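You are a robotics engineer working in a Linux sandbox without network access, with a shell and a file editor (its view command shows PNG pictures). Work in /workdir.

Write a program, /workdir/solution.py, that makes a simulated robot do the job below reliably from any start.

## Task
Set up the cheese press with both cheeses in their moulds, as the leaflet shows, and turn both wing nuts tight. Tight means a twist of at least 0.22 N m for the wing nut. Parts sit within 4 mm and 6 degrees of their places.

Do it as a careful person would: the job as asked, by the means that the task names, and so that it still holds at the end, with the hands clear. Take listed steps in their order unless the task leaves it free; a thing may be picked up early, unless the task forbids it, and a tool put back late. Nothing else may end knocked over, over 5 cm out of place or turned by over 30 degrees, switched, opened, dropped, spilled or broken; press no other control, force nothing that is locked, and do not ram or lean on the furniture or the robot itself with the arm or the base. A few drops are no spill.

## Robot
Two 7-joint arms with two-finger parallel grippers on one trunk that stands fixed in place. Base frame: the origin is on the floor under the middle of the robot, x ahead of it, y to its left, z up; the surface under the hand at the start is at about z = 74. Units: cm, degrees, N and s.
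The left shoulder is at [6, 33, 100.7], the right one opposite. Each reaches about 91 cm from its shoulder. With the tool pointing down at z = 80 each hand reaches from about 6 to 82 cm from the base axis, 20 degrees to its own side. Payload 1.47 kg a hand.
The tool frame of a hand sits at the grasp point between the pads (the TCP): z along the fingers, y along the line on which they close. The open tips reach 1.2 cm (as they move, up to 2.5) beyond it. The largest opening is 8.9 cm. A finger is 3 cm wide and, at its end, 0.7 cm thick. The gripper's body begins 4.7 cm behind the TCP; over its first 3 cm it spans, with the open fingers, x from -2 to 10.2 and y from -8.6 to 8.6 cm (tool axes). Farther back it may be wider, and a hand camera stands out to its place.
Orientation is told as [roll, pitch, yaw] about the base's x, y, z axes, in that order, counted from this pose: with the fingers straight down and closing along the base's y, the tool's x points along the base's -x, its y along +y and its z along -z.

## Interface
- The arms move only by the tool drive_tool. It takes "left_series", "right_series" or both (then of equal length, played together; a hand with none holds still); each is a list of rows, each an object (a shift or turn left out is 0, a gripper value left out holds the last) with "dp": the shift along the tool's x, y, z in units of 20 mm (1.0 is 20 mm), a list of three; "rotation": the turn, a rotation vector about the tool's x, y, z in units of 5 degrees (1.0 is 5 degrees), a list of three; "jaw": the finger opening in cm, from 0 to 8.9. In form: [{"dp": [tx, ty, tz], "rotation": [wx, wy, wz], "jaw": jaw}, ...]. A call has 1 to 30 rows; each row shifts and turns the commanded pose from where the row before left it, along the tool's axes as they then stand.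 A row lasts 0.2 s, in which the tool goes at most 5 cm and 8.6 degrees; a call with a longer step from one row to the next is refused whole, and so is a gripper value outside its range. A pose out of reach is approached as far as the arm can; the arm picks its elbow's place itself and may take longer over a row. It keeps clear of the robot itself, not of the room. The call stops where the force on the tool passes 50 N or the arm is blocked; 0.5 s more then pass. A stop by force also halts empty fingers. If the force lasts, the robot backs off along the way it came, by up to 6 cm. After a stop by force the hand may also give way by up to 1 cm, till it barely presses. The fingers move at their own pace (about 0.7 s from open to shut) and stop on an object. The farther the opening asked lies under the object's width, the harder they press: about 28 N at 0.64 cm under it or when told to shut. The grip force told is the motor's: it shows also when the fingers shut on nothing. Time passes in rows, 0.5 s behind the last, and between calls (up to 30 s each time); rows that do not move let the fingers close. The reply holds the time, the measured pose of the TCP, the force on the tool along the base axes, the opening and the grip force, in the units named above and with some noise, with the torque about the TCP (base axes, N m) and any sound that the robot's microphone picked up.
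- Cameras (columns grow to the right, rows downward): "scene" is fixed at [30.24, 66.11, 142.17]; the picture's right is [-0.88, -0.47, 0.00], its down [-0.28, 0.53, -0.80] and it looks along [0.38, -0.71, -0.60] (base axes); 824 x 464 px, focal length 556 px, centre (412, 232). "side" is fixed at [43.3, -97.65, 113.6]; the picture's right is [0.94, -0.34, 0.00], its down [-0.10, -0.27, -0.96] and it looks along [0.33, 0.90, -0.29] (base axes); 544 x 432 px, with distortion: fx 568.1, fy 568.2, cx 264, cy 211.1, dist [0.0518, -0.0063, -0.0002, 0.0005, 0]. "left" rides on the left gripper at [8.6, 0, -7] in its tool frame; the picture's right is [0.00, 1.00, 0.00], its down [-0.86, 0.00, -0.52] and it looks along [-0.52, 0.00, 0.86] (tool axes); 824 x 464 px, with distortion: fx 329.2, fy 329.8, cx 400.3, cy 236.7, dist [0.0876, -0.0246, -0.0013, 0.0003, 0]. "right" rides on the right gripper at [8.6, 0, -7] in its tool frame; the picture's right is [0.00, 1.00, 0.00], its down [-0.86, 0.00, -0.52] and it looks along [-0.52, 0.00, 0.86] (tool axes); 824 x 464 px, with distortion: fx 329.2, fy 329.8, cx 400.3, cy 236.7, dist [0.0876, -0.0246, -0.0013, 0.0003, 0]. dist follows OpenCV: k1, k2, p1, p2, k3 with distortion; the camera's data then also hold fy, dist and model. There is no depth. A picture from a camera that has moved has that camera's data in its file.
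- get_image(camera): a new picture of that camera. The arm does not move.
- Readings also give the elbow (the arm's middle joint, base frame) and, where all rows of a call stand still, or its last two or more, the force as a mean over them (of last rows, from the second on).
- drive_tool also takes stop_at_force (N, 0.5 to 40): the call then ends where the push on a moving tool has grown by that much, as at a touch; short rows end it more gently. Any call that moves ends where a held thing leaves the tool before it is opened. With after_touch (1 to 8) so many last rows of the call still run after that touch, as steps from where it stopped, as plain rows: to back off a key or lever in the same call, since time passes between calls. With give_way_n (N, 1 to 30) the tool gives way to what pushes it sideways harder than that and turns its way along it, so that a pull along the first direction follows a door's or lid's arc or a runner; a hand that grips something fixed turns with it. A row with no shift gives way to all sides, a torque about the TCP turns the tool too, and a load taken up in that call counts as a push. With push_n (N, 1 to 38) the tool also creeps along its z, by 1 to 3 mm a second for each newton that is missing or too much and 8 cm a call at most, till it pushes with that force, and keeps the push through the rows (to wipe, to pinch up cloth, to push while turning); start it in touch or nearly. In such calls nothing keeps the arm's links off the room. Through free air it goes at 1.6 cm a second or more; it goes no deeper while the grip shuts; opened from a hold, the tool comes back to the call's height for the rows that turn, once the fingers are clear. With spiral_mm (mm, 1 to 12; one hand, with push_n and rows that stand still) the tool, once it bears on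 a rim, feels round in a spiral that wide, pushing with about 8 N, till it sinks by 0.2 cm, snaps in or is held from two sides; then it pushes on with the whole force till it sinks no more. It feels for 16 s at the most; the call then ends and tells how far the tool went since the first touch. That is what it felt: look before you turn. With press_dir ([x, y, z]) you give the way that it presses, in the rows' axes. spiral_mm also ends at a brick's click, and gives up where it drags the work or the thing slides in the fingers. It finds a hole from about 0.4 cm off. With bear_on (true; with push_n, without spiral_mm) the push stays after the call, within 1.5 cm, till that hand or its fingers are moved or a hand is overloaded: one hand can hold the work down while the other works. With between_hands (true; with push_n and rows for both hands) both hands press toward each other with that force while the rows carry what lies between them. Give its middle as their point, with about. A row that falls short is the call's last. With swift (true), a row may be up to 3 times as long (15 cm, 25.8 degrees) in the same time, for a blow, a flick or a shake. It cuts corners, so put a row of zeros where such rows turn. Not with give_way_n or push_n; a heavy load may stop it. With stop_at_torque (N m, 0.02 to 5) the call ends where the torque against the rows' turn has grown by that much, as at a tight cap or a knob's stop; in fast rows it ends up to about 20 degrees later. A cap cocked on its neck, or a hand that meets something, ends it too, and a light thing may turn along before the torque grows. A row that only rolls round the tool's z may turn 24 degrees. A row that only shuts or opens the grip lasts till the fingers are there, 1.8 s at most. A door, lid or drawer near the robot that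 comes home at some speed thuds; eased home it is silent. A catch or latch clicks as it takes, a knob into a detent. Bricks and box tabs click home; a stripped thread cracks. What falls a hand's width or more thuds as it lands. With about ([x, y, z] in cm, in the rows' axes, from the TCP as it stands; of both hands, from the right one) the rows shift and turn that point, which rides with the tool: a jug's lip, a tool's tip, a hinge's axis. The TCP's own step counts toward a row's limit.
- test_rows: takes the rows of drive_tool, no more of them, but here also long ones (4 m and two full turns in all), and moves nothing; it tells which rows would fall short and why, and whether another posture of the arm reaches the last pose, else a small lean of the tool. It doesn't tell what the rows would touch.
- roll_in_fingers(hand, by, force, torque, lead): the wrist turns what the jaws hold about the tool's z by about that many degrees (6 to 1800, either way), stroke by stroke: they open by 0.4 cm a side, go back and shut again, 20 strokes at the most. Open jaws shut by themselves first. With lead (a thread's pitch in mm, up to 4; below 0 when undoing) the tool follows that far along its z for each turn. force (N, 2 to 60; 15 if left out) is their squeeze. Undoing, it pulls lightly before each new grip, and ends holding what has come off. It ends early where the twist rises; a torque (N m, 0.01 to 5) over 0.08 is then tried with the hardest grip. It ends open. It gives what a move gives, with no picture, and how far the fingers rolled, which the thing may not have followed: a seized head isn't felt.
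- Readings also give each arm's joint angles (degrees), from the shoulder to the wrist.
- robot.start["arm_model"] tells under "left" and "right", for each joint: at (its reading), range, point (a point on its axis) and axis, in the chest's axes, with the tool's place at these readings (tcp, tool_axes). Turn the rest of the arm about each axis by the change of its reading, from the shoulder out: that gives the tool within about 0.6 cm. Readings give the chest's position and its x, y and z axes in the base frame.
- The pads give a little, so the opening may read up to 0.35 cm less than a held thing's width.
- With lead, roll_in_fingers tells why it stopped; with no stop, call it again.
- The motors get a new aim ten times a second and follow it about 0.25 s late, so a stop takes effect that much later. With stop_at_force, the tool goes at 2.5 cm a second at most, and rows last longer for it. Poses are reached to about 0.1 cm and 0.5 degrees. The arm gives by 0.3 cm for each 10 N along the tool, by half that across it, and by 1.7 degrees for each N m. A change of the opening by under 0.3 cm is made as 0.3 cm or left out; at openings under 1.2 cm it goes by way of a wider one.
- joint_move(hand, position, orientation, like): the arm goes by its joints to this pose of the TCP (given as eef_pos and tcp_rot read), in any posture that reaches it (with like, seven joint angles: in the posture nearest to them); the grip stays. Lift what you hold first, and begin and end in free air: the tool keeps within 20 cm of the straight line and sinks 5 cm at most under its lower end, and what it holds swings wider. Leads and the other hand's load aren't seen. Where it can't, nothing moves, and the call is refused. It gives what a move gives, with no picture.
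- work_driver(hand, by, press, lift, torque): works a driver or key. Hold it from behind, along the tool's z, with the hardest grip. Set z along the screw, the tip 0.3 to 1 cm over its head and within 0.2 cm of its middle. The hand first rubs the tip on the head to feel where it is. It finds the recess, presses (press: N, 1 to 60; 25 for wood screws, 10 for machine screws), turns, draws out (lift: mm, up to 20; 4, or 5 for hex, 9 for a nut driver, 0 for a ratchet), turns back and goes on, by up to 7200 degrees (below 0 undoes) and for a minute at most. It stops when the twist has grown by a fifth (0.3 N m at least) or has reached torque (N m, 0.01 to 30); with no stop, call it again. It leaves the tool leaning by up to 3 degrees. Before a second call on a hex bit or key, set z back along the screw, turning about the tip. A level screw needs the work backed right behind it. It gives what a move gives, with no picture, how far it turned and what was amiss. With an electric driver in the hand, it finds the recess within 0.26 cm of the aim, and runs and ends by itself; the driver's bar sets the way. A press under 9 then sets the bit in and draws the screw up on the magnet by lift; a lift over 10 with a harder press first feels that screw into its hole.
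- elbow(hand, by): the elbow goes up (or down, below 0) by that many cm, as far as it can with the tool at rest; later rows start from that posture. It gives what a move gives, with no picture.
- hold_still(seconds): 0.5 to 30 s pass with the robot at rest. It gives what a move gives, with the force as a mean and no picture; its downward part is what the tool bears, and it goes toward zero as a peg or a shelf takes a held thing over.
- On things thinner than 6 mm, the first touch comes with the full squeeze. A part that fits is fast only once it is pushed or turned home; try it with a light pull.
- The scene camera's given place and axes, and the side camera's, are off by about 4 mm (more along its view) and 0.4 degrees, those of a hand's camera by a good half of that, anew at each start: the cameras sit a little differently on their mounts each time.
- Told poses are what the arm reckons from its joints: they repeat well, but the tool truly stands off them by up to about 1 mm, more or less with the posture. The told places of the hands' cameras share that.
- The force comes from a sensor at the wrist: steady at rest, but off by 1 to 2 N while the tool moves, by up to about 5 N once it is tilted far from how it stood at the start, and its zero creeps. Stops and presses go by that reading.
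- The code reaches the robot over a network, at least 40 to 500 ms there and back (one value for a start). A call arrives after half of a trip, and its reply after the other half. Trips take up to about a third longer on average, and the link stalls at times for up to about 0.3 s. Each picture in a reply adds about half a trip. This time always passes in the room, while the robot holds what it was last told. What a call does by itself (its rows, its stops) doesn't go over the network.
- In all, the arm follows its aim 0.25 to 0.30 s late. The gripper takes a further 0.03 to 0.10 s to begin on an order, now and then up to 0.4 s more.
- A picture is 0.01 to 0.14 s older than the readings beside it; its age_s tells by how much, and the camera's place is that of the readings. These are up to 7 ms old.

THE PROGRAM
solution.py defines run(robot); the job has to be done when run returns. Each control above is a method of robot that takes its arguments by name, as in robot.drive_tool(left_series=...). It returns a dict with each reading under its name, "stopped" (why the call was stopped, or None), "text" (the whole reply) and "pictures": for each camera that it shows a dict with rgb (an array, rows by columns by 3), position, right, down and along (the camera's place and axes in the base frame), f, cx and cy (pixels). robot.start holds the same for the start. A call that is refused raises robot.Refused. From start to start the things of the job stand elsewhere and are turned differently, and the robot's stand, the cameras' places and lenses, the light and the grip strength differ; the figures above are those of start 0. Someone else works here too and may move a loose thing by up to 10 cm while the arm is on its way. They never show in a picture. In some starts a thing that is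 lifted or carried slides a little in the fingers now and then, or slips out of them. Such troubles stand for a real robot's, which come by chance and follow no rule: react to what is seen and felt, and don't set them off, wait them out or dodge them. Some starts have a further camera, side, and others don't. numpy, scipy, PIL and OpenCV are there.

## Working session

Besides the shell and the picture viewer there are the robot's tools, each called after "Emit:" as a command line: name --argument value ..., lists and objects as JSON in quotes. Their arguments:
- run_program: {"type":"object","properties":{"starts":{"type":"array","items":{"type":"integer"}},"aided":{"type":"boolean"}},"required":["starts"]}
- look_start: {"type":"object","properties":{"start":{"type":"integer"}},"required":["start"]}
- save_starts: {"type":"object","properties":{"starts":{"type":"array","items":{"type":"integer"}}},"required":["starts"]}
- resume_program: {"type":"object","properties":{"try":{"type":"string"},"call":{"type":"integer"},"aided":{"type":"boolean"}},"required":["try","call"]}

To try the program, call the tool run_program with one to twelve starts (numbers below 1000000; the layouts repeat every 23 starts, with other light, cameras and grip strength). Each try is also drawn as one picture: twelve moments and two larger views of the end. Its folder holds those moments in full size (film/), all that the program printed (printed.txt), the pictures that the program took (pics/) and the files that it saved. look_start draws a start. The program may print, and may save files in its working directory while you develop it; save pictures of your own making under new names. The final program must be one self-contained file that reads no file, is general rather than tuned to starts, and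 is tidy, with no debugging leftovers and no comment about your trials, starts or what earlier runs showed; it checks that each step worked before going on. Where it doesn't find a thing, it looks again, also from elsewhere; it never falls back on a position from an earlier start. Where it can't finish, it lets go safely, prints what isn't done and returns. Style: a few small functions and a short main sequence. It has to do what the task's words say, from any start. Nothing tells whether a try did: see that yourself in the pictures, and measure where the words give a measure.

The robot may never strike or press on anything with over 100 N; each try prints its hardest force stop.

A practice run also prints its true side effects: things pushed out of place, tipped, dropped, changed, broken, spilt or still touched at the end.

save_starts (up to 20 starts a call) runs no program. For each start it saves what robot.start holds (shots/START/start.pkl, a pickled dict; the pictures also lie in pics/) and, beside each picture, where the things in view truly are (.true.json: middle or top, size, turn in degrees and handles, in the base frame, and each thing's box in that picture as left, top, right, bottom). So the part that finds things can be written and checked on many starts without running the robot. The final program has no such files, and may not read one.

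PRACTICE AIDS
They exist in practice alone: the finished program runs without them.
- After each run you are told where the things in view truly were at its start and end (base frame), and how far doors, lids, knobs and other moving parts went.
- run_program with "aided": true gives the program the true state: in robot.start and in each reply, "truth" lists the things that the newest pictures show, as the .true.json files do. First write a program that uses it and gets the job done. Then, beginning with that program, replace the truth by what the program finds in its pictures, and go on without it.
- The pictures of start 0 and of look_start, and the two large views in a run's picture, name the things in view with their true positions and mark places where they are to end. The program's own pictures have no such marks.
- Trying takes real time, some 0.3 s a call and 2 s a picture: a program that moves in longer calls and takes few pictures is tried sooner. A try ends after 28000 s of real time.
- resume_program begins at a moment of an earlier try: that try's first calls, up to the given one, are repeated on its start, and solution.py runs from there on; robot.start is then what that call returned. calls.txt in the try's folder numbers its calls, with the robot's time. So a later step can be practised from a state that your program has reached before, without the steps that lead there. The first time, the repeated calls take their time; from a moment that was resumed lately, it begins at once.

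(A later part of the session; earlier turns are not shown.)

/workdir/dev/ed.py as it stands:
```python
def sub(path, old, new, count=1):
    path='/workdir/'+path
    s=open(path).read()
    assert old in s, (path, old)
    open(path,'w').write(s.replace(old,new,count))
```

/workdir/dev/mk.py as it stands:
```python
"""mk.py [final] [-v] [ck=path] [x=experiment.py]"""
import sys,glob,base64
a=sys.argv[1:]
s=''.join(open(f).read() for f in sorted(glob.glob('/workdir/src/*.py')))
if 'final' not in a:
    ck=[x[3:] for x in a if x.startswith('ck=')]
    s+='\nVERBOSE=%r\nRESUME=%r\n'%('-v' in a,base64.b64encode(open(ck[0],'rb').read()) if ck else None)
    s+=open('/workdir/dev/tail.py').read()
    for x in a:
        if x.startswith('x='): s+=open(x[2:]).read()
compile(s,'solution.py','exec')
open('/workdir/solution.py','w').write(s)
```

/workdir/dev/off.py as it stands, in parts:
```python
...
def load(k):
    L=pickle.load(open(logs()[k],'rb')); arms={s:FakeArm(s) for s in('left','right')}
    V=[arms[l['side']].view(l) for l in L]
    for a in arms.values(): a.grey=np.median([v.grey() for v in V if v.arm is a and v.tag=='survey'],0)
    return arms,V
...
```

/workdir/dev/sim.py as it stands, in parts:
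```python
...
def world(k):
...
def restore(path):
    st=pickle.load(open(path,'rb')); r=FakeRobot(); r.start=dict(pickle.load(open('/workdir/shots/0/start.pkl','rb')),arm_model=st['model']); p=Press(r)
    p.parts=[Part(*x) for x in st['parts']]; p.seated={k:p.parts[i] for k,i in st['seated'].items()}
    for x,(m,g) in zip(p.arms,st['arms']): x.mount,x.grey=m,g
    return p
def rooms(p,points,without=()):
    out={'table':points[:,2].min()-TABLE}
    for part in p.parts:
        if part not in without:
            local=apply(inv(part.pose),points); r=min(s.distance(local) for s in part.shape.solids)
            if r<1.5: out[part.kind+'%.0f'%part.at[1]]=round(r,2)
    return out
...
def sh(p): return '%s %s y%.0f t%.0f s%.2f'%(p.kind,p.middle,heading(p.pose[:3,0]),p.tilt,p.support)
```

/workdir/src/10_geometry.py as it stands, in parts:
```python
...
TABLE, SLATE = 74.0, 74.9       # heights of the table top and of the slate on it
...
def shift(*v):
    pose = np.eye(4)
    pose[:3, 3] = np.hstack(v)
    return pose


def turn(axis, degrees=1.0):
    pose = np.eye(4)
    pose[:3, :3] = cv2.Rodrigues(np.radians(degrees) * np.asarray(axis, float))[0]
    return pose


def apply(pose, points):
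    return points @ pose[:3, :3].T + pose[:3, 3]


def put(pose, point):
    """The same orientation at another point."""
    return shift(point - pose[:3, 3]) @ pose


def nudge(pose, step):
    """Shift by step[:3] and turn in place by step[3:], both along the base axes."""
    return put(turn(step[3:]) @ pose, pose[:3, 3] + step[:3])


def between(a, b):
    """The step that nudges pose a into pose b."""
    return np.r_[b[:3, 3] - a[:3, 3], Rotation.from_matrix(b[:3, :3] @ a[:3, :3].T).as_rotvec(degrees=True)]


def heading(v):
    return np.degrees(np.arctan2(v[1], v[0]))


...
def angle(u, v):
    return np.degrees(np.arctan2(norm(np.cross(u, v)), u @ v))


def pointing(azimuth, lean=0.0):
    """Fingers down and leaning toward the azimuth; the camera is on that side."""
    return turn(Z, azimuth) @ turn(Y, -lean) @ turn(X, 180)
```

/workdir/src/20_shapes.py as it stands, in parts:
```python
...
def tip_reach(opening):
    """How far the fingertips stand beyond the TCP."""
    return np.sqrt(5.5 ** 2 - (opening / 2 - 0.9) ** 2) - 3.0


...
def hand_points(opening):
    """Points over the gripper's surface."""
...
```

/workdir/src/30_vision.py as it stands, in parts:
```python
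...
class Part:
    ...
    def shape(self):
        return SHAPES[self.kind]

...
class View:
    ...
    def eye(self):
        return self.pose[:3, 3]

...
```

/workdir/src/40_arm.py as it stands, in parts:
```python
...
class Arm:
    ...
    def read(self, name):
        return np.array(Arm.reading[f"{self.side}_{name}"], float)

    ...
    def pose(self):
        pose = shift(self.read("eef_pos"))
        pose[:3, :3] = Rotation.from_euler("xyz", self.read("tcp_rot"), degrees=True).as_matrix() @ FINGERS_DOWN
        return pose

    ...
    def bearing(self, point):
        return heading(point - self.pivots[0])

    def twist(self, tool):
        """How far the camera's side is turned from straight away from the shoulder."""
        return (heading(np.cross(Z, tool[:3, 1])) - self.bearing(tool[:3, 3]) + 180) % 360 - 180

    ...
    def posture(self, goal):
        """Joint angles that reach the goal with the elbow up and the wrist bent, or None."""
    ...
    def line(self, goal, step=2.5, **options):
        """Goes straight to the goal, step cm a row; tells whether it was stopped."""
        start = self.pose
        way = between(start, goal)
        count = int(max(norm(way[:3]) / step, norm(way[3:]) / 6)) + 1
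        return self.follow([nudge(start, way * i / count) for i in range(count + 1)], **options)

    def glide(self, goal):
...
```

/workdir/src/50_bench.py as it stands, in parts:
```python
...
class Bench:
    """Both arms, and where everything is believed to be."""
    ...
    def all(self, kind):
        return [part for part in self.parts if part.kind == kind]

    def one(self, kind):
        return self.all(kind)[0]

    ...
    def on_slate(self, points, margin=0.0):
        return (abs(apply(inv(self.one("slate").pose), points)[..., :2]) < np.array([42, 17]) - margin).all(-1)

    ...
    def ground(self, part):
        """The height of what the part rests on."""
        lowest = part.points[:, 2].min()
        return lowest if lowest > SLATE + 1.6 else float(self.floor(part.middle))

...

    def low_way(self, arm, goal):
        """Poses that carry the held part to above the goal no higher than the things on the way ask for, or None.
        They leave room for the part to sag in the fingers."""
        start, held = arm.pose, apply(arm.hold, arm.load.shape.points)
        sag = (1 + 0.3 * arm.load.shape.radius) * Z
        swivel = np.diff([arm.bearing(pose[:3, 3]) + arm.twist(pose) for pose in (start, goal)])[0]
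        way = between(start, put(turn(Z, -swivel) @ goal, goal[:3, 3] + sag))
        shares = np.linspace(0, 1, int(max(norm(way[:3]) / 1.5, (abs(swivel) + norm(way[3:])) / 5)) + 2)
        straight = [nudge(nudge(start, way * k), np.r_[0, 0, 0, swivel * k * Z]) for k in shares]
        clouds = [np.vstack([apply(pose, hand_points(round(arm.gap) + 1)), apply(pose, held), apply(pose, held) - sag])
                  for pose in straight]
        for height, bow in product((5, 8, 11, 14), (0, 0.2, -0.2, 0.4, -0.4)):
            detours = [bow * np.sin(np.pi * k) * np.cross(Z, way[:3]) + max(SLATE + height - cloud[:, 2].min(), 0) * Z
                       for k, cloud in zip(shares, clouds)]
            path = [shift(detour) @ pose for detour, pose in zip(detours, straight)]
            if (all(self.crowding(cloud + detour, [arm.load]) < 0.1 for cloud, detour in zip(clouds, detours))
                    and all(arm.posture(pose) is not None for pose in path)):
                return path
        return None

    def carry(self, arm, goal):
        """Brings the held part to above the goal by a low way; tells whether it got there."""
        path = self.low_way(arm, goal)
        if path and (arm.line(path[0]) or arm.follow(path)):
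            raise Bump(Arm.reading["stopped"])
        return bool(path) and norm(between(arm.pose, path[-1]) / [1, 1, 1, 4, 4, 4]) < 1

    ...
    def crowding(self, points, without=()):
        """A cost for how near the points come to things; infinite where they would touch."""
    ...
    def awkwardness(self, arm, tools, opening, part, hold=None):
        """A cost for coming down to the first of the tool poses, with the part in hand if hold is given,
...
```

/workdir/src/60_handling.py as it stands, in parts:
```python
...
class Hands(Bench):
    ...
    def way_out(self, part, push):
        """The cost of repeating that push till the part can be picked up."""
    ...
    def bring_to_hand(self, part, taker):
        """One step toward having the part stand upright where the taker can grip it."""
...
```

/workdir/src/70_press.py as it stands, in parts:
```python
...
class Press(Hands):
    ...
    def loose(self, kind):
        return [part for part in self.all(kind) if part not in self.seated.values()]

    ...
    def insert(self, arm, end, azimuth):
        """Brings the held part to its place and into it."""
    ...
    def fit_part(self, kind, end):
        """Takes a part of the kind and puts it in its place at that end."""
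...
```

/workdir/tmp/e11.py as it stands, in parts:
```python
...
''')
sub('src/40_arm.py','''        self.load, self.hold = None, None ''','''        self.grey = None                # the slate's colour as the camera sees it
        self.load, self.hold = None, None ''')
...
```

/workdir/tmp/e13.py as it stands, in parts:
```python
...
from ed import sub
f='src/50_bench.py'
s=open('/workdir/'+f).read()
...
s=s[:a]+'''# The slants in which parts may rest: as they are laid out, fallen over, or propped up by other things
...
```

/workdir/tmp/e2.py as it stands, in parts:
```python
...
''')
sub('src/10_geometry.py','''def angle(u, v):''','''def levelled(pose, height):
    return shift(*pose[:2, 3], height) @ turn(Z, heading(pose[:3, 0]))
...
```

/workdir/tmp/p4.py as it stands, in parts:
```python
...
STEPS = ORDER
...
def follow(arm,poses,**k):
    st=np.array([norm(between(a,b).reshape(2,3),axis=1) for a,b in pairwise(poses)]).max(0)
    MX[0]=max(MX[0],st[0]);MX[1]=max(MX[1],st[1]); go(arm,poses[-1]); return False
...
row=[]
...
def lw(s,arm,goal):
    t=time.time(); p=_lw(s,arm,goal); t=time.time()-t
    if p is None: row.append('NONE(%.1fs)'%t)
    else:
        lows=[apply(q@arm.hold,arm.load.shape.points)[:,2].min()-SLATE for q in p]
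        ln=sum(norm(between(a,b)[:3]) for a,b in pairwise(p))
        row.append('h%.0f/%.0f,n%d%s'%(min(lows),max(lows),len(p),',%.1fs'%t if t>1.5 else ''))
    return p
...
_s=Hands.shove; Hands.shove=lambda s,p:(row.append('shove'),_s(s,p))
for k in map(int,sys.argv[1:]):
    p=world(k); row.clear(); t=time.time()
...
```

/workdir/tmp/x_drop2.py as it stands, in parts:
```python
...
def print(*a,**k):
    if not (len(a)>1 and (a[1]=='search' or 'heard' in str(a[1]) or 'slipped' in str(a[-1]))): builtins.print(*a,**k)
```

```bash
cd /workdir; cat > tmp/p5.py <<'EOF'
src=open('/workdir/tmp/p4.py').read().split("for k in map(int")[0]
exec(src)
def lw2(s,arm,goal):
    p=lw(s,arm,goal)
    if p is None:
        start, held = arm.pose, apply(arm.hold, arm.load.shape.points)
        sag = (1 + 0.3 * arm.load.shape.radius) * Z
        swivel = np.diff([arm.bearing(pose[:3, 3]) + arm.twist(pose) for pose in (start, goal)])[0]
        way = between(start, put(turn(Z, -swivel) @ goal, goal[:3, 3] + sag))
        shares = np.linspace(0, 1, int(max(norm(way[:3]) / 1.5, (abs(swivel) + norm(way[3:])) / 5)) + 2)
        straight = [nudge(nudge(start, way * k), np.r_[0, 0, 0, swivel * k * Z]) for k in shares]
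        clouds = [np.vstack([apply(pose, hand_points(round(arm.gap) + 1)), apply(pose, held), apply(pose, held) - sag]) for pose in straight]
        print(arm.side,arm.load.kind,'from',start[:3,3],'tw %.0f'%arm.twist(start),'to',goal[:3,3],'tw %.0f lean %.0f'%(arm.twist(goal),angle(goal[:3,2],-Z)))
        for height,bow in ((5,0),(8,0),(14,0),(5,.4),(5,-.4)):
            detours = [bow * np.sin(np.pi * k) * np.cross(Z, way[:3]) + max(SLATE + height - cloud[:, 2].min(), 0) * Z for k, cloud in zip(shares, clouds)]
            path = [shift(detour) @ pose for detour, pose in zip(detours, straight)]
            print('  ',height,bow,''.join('C' if s.crowding(c+d,[arm.load])>=0.1 else 'P' if arm.posture(q) is None else '.' for c,d,q in zip(clouds,detours,path)), rooms(s,clouds[-1]+detours[-1],[arm.load]),rooms(s,clouds[0]+detours[0],[arm.load]))
    return p
Bench.low_way=lw2
for k in map(int,sys.argv[1:]):
    p=world(k); row.clear(); print('layout',k)
    for kind,end in STEPS: p.fit_part(kind,end)
EOF
export OMP_NUM_THREADS=1; (timeout 560 python3 tmp/p5.py 0 2 4 > tmp/o1.txt 2>&1 &) ; timeout 560 python3 tmp/p5.py 7 8 5 > tmp/o2.txt 2>&1; sleep 10; cat tmp/o1.txt tmp/o2.txt | cut -c1-170
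```

```text
layout 0
right bar from [ 78.13 -41.19  80.88] tw -11 to [ 64.24 -10.25  95.23] tw 66 lean 30
   5 0 .....CCCCCC...CCCCCCCCC.CC.. {'table': np.float64(18.0)} {'table': np.float64(5.900000000000006)}
   8 0 .....CCCC.....CCCCCCCCC.CC.. {'table': np.float64(18.0)} {'table': np.float64(8.900000000000006)}
   14 0 ...............CCCCCCCC.CC.. {'table': np.float64(18.0)} {'table': np.float64(14.900000000000006)}
   5 0.4 ..............CCCCCC........ {'table': np.float64(18.0)} {'table': np.float64(5.900000000000006)}
   5 -0.4 ....CCCCCCCCCCCCCCC...CC.C.. {'table': np.float64(18.0)} {'table': np.float64(5.900000000000006)}
left wing nut from [42.47  3.96 80.32] tw -82 to [52.66  6.   79.97] tw 61 lean 68
   5 0 ....................PPPPPPPPPP............... {'table': np.float64(5.900000000000006)} {'table': np.float64(5.900000000000006)}
   8 0 .....................PPPPPPPPPP.............. {'table': np.float64(8.900000000000006)} {'table': np.float64(8.900000000000006)}
   14 0 .......................PPPPPPPP.............. {'table': np.float64(14.900000000000006)} {'table': np.float64(14.900000000000006)}
   5 0.4 ....................PPPPPPPPPP............... {'table': np.float64(5.900000000000006)} {'table': np.float64(5.900000000000006)}
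   5 -0.4 ...................PPPPPPPPPPP............... {'table': np.float64(5.900000000000006)} {'table': np.float64(5.900000000000006)}
layout 2
right bar from [ 76.19 -34.61  80.88] tw 27 to [64.5  -3.14 95.23] tw 63 lean 30
   5 0 CCCCCCC.....CCCCCCCCCC..C.. {'table': np.float64(18.0)} {'table': np.float64(5.900000000000006), 'leaflet-4': np.float64(0.7)}
   8 0 CCCCC........CCCCCCCCC..C.. {'table': np.float64(18.0)} {'table': np.float64(8.900000000000006), 'leaflet-4': np.float64(0.7)}
   14 0 ..............CCCCCCCC..C.. {'table': np.float64(18.0)} {'table': np.float64(14.900000000000006)}
   5 0.4 CCC.......CCC..C........... {'table': np.float64(18.0)} {'table': np.float64(5.900000000000006), 'leaflet-4': np.float64(0.7)}
   5 -0.4 CCCCCCCCCCCCCCCCC.....CCCC. {'table': np.float64(18.0)} {'table': np.float64(5.900000000000006), 'leaflet-4': np.float64(0.7)}
left wing nut from [52.98  6.84 81.26] tw -49 to [52.05  7.79 79.87] tw 61 lean 68
   5 0 ..............PPPPPPPPP.............. {'table': np.float64(5.900000000000006)} {'table': np.float64(5.900000000000006)}
   8 0 ...............PPPPPPPP.............. {'table': np.float64(8.900000000000006)} {'table': np.float64(8.900000000000006)}
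   14 0 ..................PPPP............... {'table': np.float64(14.900000000000006)} {'table': np.float64(14.900000000000006)}
   5 0.4 .............PPPPPPPPPP.............. {'table': np.float64(5.900000000000006)} {'table': np.float64(5.900000000000006)}
   5 -0.4 ..............PPPPPPPPP.............. {'table': np.float64(5.900000000000006)} {'table': np.float64(5.900000000000006)}
layout 4
left wing nut from [45.8  18.32 81.22] tw 143 to [54.63 15.1  79.97] tw -61 lean 68
   5 0 ...................................PPPPPPP.............. {'table': np.float64(5.900000000000006)} {'table': np.float64(5.900000000000006)}
   8 0 ..................................PPPPPPPP.............. {'table': np.float64(8.900000000000006)} {'table': np.float64(8.900000000000006)}
   14 0 ..................................PPPPPPPPP............. {'table': np.float64(14.900000000000006)} {'table': np.float64(14.900000000000006)}
   5 0.4 .................................PPPPPPPP............... {'table': np.float64(5.900000000000006)} {'table': np.float64(5.900000000000006)}
   5 -0.4 .....................................PPPPPP............. {'table': np.float64(5.900000000000006)} {'table': np.float64(5.900000000000006)}
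layout 7
right wing nut from [37.55 -8.97 80.32] tw 54 to [47.61 -3.08 79.97] tw -61 lean 68
   5 0 .............PPPPPPPPPP............... {'table': np.float64(5.900000000000006)} {'table': np.float64(5.900000000000006)}
   8 0 ...............PPPPPPPPP.............. {'table': np.float64(8.900000000000006)} {'table': np.float64(8.900000000000006)}
   14 0 ..................PPPPPP.............. {'table': np.float64(14.900000000000006)} {'table': np.float64(14.900000000000006)}
   5 0.4 .............PPPPPPPPP................ {'table': np.float64(5.900000000000006)} {'table': np.float64(5.900000000000006)}
   5 -0.4 ..............PPPPPPPPPP.............. {'table': np.float64(5.900000000000006)} {'table': np.float64(5.900000000000006)}
left wing nut from [52.3  26.56 81.22] tw 114 to [56.16 25.42 79.97] tw -61 lean 68
   5 0 ...........................PPPPPPPP............... {'table': np.float64(5.900000000000006)} {'table': np.float64(5.900000000000006)}
   8 0 ...........................PPPPPPPPP.............. {'table': np.float64(8.900000000000006)} {'table': np.float64(8.900000000000006)}
   14 0 ............................PPPPPPPPP............. {'table': np.float64(14.900000000000006)} {'table': np.float64(14.900000000000006)}
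   5 0.4 ..........................PPPPPPPPP............... {'table': np.float64(5.900000000000006)} {'table': np.float64(5.900000000000006)}
   5 -0.4 ...........................PPPPPPPPP.............. {'table': np.float64(5.900000000000006)} {'table': np.float64(5.900000000000006)}
layout 8
right wing nut from [ 54.54 -14.5   81.22] tw -114 to [ 54.93 -20.77  79.97] tw 61 lean 68
   5 0 .........CCC..............PPPPPPPPP.............. {'table': np.float64(5.900000000000006)} {'table': np.float64(5.900000000000006)}
   8 0 ..........................PPPPPPPPP.............. {'table': np.float64(8.900000000000006)} {'table': np.float64(8.900000000000006)}
   14 0 ............................PPPPPPPP............. {'table': np.float64(14.900000000000006)} {'table': np.float64(14.900000000000006)}
   5 0.4 ........CCCCCCCCCC........PPPPPPPPP.............. {'table': np.float64(5.900000000000006)} {'table': np.float64(5.900000000000006)}
   5 -0.4 ..........................PPPPPPPPP.............. {'table': np.float64(5.900000000000006)} {'table': np.float64(5.900000000000006)}
layout 5
left wing nut from [58.94 37.25 81.22] tw -77 to [57.07 35.62 79.97] tw 61 lean 68
   5 0 ..................PPPPPPPPPP.............. {'table': np.float64(5.900000000000006)} {'table': np.float64(5.900000000000006)}
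   8 0 ...................PPPPPPPPP.............. {'table': np.float64(8.900000000000006)} {'table': np.float64(8.900000000000006)}
   14 0 .....................PPPPPPPP............. {'table': np.float64(14.900000000000006)} {'table': np.float64(14.900000000000006)}
   5 0.4 ..................PPPPPPPPPP.............. {'table': np.float64(5.900000000000006)} {'table': np.float64(5.900000000000006)}
   5 -0.4 ..................PPPPPPPPPP.............. {'table': np.float64(5.900000000000006)} {'table': np.float64(5.900000000000006)}
```

```bash
cd /workdir; cat > tmp/e1.py <<'EOF'
import sys; sys.path.insert(0,'dev')
from ed import sub
sub('src/10_geometry.py','''def heading(v):''','''def stages(start, step, cm, degrees):
    """The poses from the start to the end of a step, at most that far apart."""
    count = int(max(norm(step[:3]) / cm, norm(step[3:]) / degrees)) + 1
    return [nudge(start, step * i / count) for i in range(count + 1)]


def heading(v):''')
sub('src/40_arm.py','''        start = self.pose
        way = between(start, goal)
        count = int(max(norm(way[:3]) / step, norm(way[3:]) / 6)) + 1
        return self.follow([nudge(start, way * i / count) for i in range(count + 1)], **options)
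''','''        return self.follow(stages(self.pose, between(self.pose, goal), step, 6), **options)
''')
s=open('src/50_bench.py').read()
a=s.index('    def low_way'); b=s.index('    def carry')
s=s[:a]+'''    def low_way(self, arm, goal):
        """Poses that carry the held part to above the goal no higher than the things on the way ask for, or None.
        They leave room for the part to sag in the fingers. The hand takes on its new lean last."""
        start, held = arm.pose, apply(arm.hold, arm.load.shape.points)
        sag = (1 + 0.3 * arm.load.shape.radius) * Z
        swivel = np.diff([arm.bearing(pose[:3, 3]) + arm.twist(pose) for pose in (start, goal)])[0]
        way = (goal - start)[:3, 3] + sag
        across = stages(start, np.r_[way, swivel * Z], 1.5, 5)
        straight = across + stages(across[-1], between(across[-1], shift(sag) @ goal), 1.5, 5)[1:]
        bulges = np.sin(np.pi * np.minimum(np.arange(len(straight)) / (len(across) - 1), 1))
        clouds = [np.vstack([apply(pose, hand_points(round(arm.gap) + 1)), apply(pose, held), apply(pose, held) - sag])
                  for pose in straight]
        for height, bow in product((5, 8, 11, 14), (0, 0.2, -0.2, 0.4, -0.4)):
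            detours = [bow * bulge * np.cross(Z, way) + max(SLATE + height - cloud[:, 2].min(), 0) * Z
                       for bulge, cloud in zip(bulges, clouds)]
            path = [shift(detour) @ pose for detour, pose in zip(detours, straight)]
            if (all(self.crowding(cloud + detour, [arm.load]) < 0.1 for cloud, detour in zip(clouds, detours))
                    and all(arm.posture(pose) is not None for pose in path)):
                return path
        return None

'''+s[b:]
open('src/50_bench.py','w').write(s)
EOF
python3 tmp/e1.py; export OMP_NUM_THREADS=1; (timeout 560 python3 tmp/p4.py 0 2 4 6 8 10 12 14 16 18 20 22 > tmp/o1.txt 2>&1 &) ; timeout 560 python3 tmp/p4.py 1 5 7 11 13 15 17 19 21 > tmp/o2.txt 2>&1; sleep 100; cat tmp/o1.txt tmp/o2.txt | sed -e 's/,n[0-9]*//g'
```

```text
0 41s 1.7 4.9 dR h9/9|cL h10/10|cL h7/8|mL h13/13|mL h7/11|fR h7/13|fR h13/13|bR NONE(1.2s)|wR h7/7|wR h7/19|shove wL h7/7|wL h7/19 |
2 37s 2.3 5.0 dR h9/9|cL h10/10|cL h7/8|mL h7/11|mL h13/13|fR h7/13|fR h13/13|bR NONE(0.5s)|wR h7/7|wR h7/19|wR h7/7|wL h7/7|wL h7/19 |
4 36s 2.3 5.0 dR h9/9|cL h7/8|cL h7/8|mL h10/11|mL h7/11|fR h7/13|fR h13/13|bR h13/22|shove wR h7/7|wR h7/19|wL h7/7|wL h7/19 |
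6 32s 2.3 5.0 dR h9/9|cL h7/8|cL h7/8|mL h7/11|mL h13/13|fR h7/13|fR h13/13|bR h10/22|wL h7/7|wR h7/19|wL h7/7|wL h7/19 |
8 36s 2.3 5.0 dL h9/9|cL h10/10|cL h7/8|mL h7/11|mL h13/13|fR h7/13|fR h13/13|bR h13/22|wR h7/7|wR h7/19|wL h7/7|wL h7/19 |
10 32s 2.3 5.0 dL h9/9|cL h7/8|cL h7/8|mL h10/11|mL h13/13|fR h7/13|fR h13/13|bR h10/22|wR h7/7|wR h7/19|shove wR h7/7|wL h7/19 |
12 40s 2.4 5.0 dL h9/9|cL h10/10|cL h13/13|mL h7/11|mL h13/13|fR h7/13|fR h13/13|bR h10/22|shove wR h7/7|wR h7/19|shove wL h7/7|wL h7/19 |
14 34s 2.4 5.0 dR h9/9|cL h7/8|cL h7/8|mL h7/11|mL h13/13|fR h7/13|fR h13/13|bR h10/22|wR h7/7|wR h7/19|wR h7/7|wL h7/19 |
16 36s 2.4 5.0 dR h9/9|cL h7/8|cL h10/10|mL h7/11|mL h7/11|fR h7/13|fR h13/13|bR h10/22|shove wR h7/7|wR h7/19|wL h7/7|wL h7/19 |
18 34s 2.4 5.0 dL h9/9|cL h7/8|cL h10/10|mL h7/11|mL h13/13|fR h7/13|fR h13/13|bR h10/22|wR h7/7|wR h7/19|wL h7/7|wL h7/7|wL h7/19 |
20 29s 2.4 5.0 dL h9/9|cL h10/10|cL h7/8|mL h10/11|mL h13/13|fR h7/13|fR h13/13|bR h10/22|wL h7/7|wR h7/19|wL h7/7|wR h7/7|wL h7/19 |
22 31s 2.4 5.0 dR h9/9|cL h10/10|cL h7/8|mL h10/11|mL h13/13|fR h7/13|fR h13/13|bR h13/22|shove wR h7/7|wR h7/19|wL h7/7|wL h7/19 |
1 38s 2.3 4.9 dR h9/9|cL h10/10|cL h7/8|mL h13/13|mL h13/13,2.3s|fR h7/13|fR h13/13|bR h10/22|shove wL h7/7|wR h7/7|wR h7/19|wL h7/7|wL h7/19 |
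5 42s 2.3 4.9 dL h9/9|cL h10/10|cL h7/8|mL h13/13|mL h13/13|fR h7/13|fR h13/13|bR h10/22|wR h7/7|wR h7/19|wL h7/7|wL h7/19 |
7 36s 2.3 4.9 dR h9/9|cL h10/10|cL h7/8|mL h7/11|mL h13/13|fR h7/13|fR h13/13|bR h10/22|shove wR h7/7|wR h7/19|wL h7/7|wL h7/19 |
11 37s 2.3 4.9 dR h9/9|cL h10/10|cL h10/10|mL h7/11|mL h13/13|fR h7/13|fR h13/13|bR h10/22|wR h7/7|wR h7/19|wR h7/7|wL h7/19 |
13 38s 2.3 5.0 dL h9/9|cL h7/8|cL h10/10|mL h7/11|mL h13/13|fR h7/13|fR h13/13|bR NONE(0.7s)|wR h7/7|wR h7/19|shove wR h7/7|wL h7/19 |
15 41s 2.4 5.0 dR h9/9|cL h10/10|cL h7/8|mL h10/11|mL h7/11|fR h7/13|fR h13/13|bR NONE(0.9s)|shove wR h7/7|wR h7/19|shove wL h7/7|wL h7/19 |
17 36s 2.4 5.0 dR h9/9|cL h10/10|cL h10/10|mL h7/11|mL h13/13|fR h7/13|fR h7/13|bR h10/22|shove wL h7/7|wR h7/19|shove wL h7/7|wL h7/19 |
19 40s 2.4 5.0 dL h9/9|cL h10/10|cL h7/8|mL h7/11|mL h13/13|fR h7/13|fR h13/13|bR h10/22|shove wL h7/7|wR h7/19|wL h7/7|wL h7/19 |
21 36s 2.4 5.0 dR h9/9|cL h7/8|cL h7/8|mL h7/11|mL h13/13|fR h13/13|fR h13/13|bR NONE(0.9s)|wR h7/7|wR h7/19|wR h7/7|wL h7/19 |
```

```bash
cd /workdir; ls runs/033_start303/ck* runs/033_start306/ck* | tr '\n' ' '; cat > tmp/p6.py <<'EOF'
exec(open('/workdir/tmp/p4.py').read().split("for k in map(int")[0])
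for run,at,yaw in (('033_start303',[55.3,-7.0,74.9],111),('033_start306',[34.3,41.1,74.0],None)):
    ck=sorted(glob.glob(f'/workdir/runs/{run}/ck*.pkl'))[-1]
    p=restore(ck); nut=min(p.loose('wing nut'),key=lambda n:norm(n.at-at)); print(run,ck[-8:],[sh(n) for n in p.all('wing nut')],list(p.seated)[-2:])
    for slant in (np.eye(4),turn(X,90)):
        for y in ([yaw] if yaw else [0,60,120]):
            row.clear(); q=restore(ck); nut=min(q.loose('wing nut'),key=lambda n:norm(n.at-at))
            nut.pose=shift(*at)@shift(0,0,0.9*(slant[2,2]<.5))@turn(Z,y)@slant
            end=-1 if ('wing nut',-1) not in q.seated else 1
            t=time.time()
            try:
                if run.endswith('303'): q.bring_to_hand(nut,q.arms[end<0]); q.bring_to_hand(nut,q.arms[end<0])
                else: q.bring_to_hand(nut,q.arms[end<0])
            except Trouble as e: row.append('FAIL '+str(e))
            print('  ',y,'%.0fs'%(time.time()-t),' '.join(row),sh(nut))
EOF
OMP_NUM_THREADS=1 timeout 500 python3 tmp/p6.py; python3 dev/mk.py
```

```text
runs/033_start303/ck0027.pkl runs/033_start303/ck0048.pkl runs/033_start303/ck0069.pkl runs/033_start303/ck0089.pkl runs/033_start303/ck0110.pkl runs/033_start303/ck0132.pkl runs/033_start303/ck0154.pkl runs/033_start303/ck0176.pkl runs/033_start303/ck0197.pkl runs/033_start303/ck0218.pkl runs/033_start303/ck0282.pkl runs/033_start303/ck0353.pkl runs/033_start303/ck0376.pkl runs/033_start303/ck0422.pkl runs/033_start303/ck0451.pkl runs/033_start303/ck0464.pkl runs/033_start303/ck0478.pkl runs/033_start303/ck0490.pkl runs/033_start303/ck0502.pkl runs/033_start303/ck0516.pkl runs/033_start303/ck0528.pkl runs/033_start303/ck0540.pkl runs/033_start303/ck0554.pkl runs/033_start303/ck0566.pkl runs/033_start303/ck0578.pkl runs/033_start303/ck0592.pkl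 runs/033_start306/ck0027.pkl runs/033_start306/ck0048.pkl runs/033_start306/ck0070.pkl runs/033_start306/ck0091.pkl runs/033_start306/ck0128.pkl runs/033_start306/ck0150.pkl runs/033_start306/ck0180.pkl runs/033_start306/ck0241.pkl runs/033_start306/ck0263.pkl runs/033_start306/ck0283.pkl runs/033_start306/ck0355.pkl runs/033_start306/ck0376.pkl runs/033_start306/ck0422.pkl runs/033_start306/ck0472.pkl runs/033_start306/ck0518.pkl runs/033_start306/ck0526.pkl runs/033_start306/ck0532.pkl runs/033_start306/ck0537.pkl runs/033_start306/ck0542.pkl runs/033_start306/ck0547.pkl runs/033_start306/ck0552.pkl runs/033_start306/ck0557.pkl runs/033_start306/ck0562.pkl runs/033_start306/ck0567.pkl runs/033_start306/ck0572.pkl runs/033_start306/ck0577.pkl runs/033_start306/ck0582.pkl 033_start303 0592.pkl ['wing nut [ 62.92 -21.29  90.26] y-13 t0 s0.89', 'wing nut [55.31 -7.05 75.81] y111 t0 s0.83'] [('bar', 0), ('wing nut', -1)]
   111 5s shove FAIL the wing nut can't be got at wing nut [55.3  -7.   75.81] y111 t0 s0.83
   111 4s shove FAIL the wing nut can't be got at wing nut [56.15 -6.67 75.8 ] y111 t90 s0.83
033_start306 0582.pkl ['wing nut [ 63.91 -11.14  90.26] y165 t0 s0.88', 'wing nut [34.23 40.89 74.96] y-175 t121 s0.89'] [('bar', 0), ('wing nut', -1)]
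   0 1s wL h7/7,n18 | wing nut [56.45 36.47 75.81] y4 t0 s0.89
   60 1s wL h7/7,n18 | wing nut [56.45 36.47 75.81] y4 t0 s0.89
   120 1s wL h7/7,n18 | wing nut [56.45 36.47 75.81] y-176 t0 s0.89
   0 2s wL h7/7,n46 | wing nut [56.3  36.17 75.81] y154 t0 s0.89
   60 2s wL h7/7,n34 | wing nut [56.3  36.17 75.81] y154 t0 s0.89
   120 2s wL h7/7,n29 | wing nut [56.3  36.17 75.81] y154 t0 s0.89
```

```bash
cd /workdir; cat > tmp/p7.py <<'EOF'
exec(open('/workdir/tmp/p4.py').read().split("for k in map(int")[0])
s=restore('/workdir/runs/033_start303/ck0592.pkl'); part=s.loose('wing nut')[0]; print(sh(part),sh(s.one('bed')),s.one('bed').at,apply(inv(s.one('bed').pose),part.at))
def stroke(option):
    _, azimuth, side, raised, offset = option
    way, across = turn(Z, azimuth)[:3, :2].T
    behind = part.middle + way * (((part.points - part.middle) @ way).min() - 1.3) + across * offset
    height = max(s.ground(part), SLATE * s.on_slate(behind, -2.5)) + raised
    start = shift(*behind[:2], height + tip_reach(0)) @ pointing(azimuth + side)
    return [shift(0, 0, part.shape.height + 2) @ start, start, shift(6 * way) @ start]
for az in (60,75,90,105,120,240,255,270,285,300):
    print(az,'way_out',s.way_out(part,4*turn(Z,az)[:3,0]))
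    for side in (-90,90):
        for off in (0,-1,1,-1.5,1.5):
            c=[s.awkwardness(a,stroke((a,az,side,.25,off)),0,part) for a in s.arms]
            if min(c)<np.inf: print('   ',side,off,np.array(c))
EOF
OMP_NUM_THREADS=1 timeout 500 python3 tmp/p7.py
```

```text
wing nut [55.31 -7.05 75.81] y111 t0 s0.83 bed [62.7  -9.77 81.29] y91 t0 s0.88 [62.7  -9.77 74.9 ] [ 2.88  7.33 -0.  ]
60 way_out inf
75 way_out inf
    90 1.5 [6.07 6.07]
90 way_out inf
    90 1 [4.82 4.82]
    90 1.5 [3.45 3.45]
105 way_out 16.07767155775688
    90 1.5 [6.38 6.38]
120 way_out 10.724559280152398
240 way_out 10.207365172646284
255 way_out 15.377091461483474
270 way_out inf
    -90 -1 [4.92 4.92]
    -90 -1.5 [3.47 3.47]
285 way_out inf
    -90 -1.5 [5.14 5.14]
300 way_out inf
```

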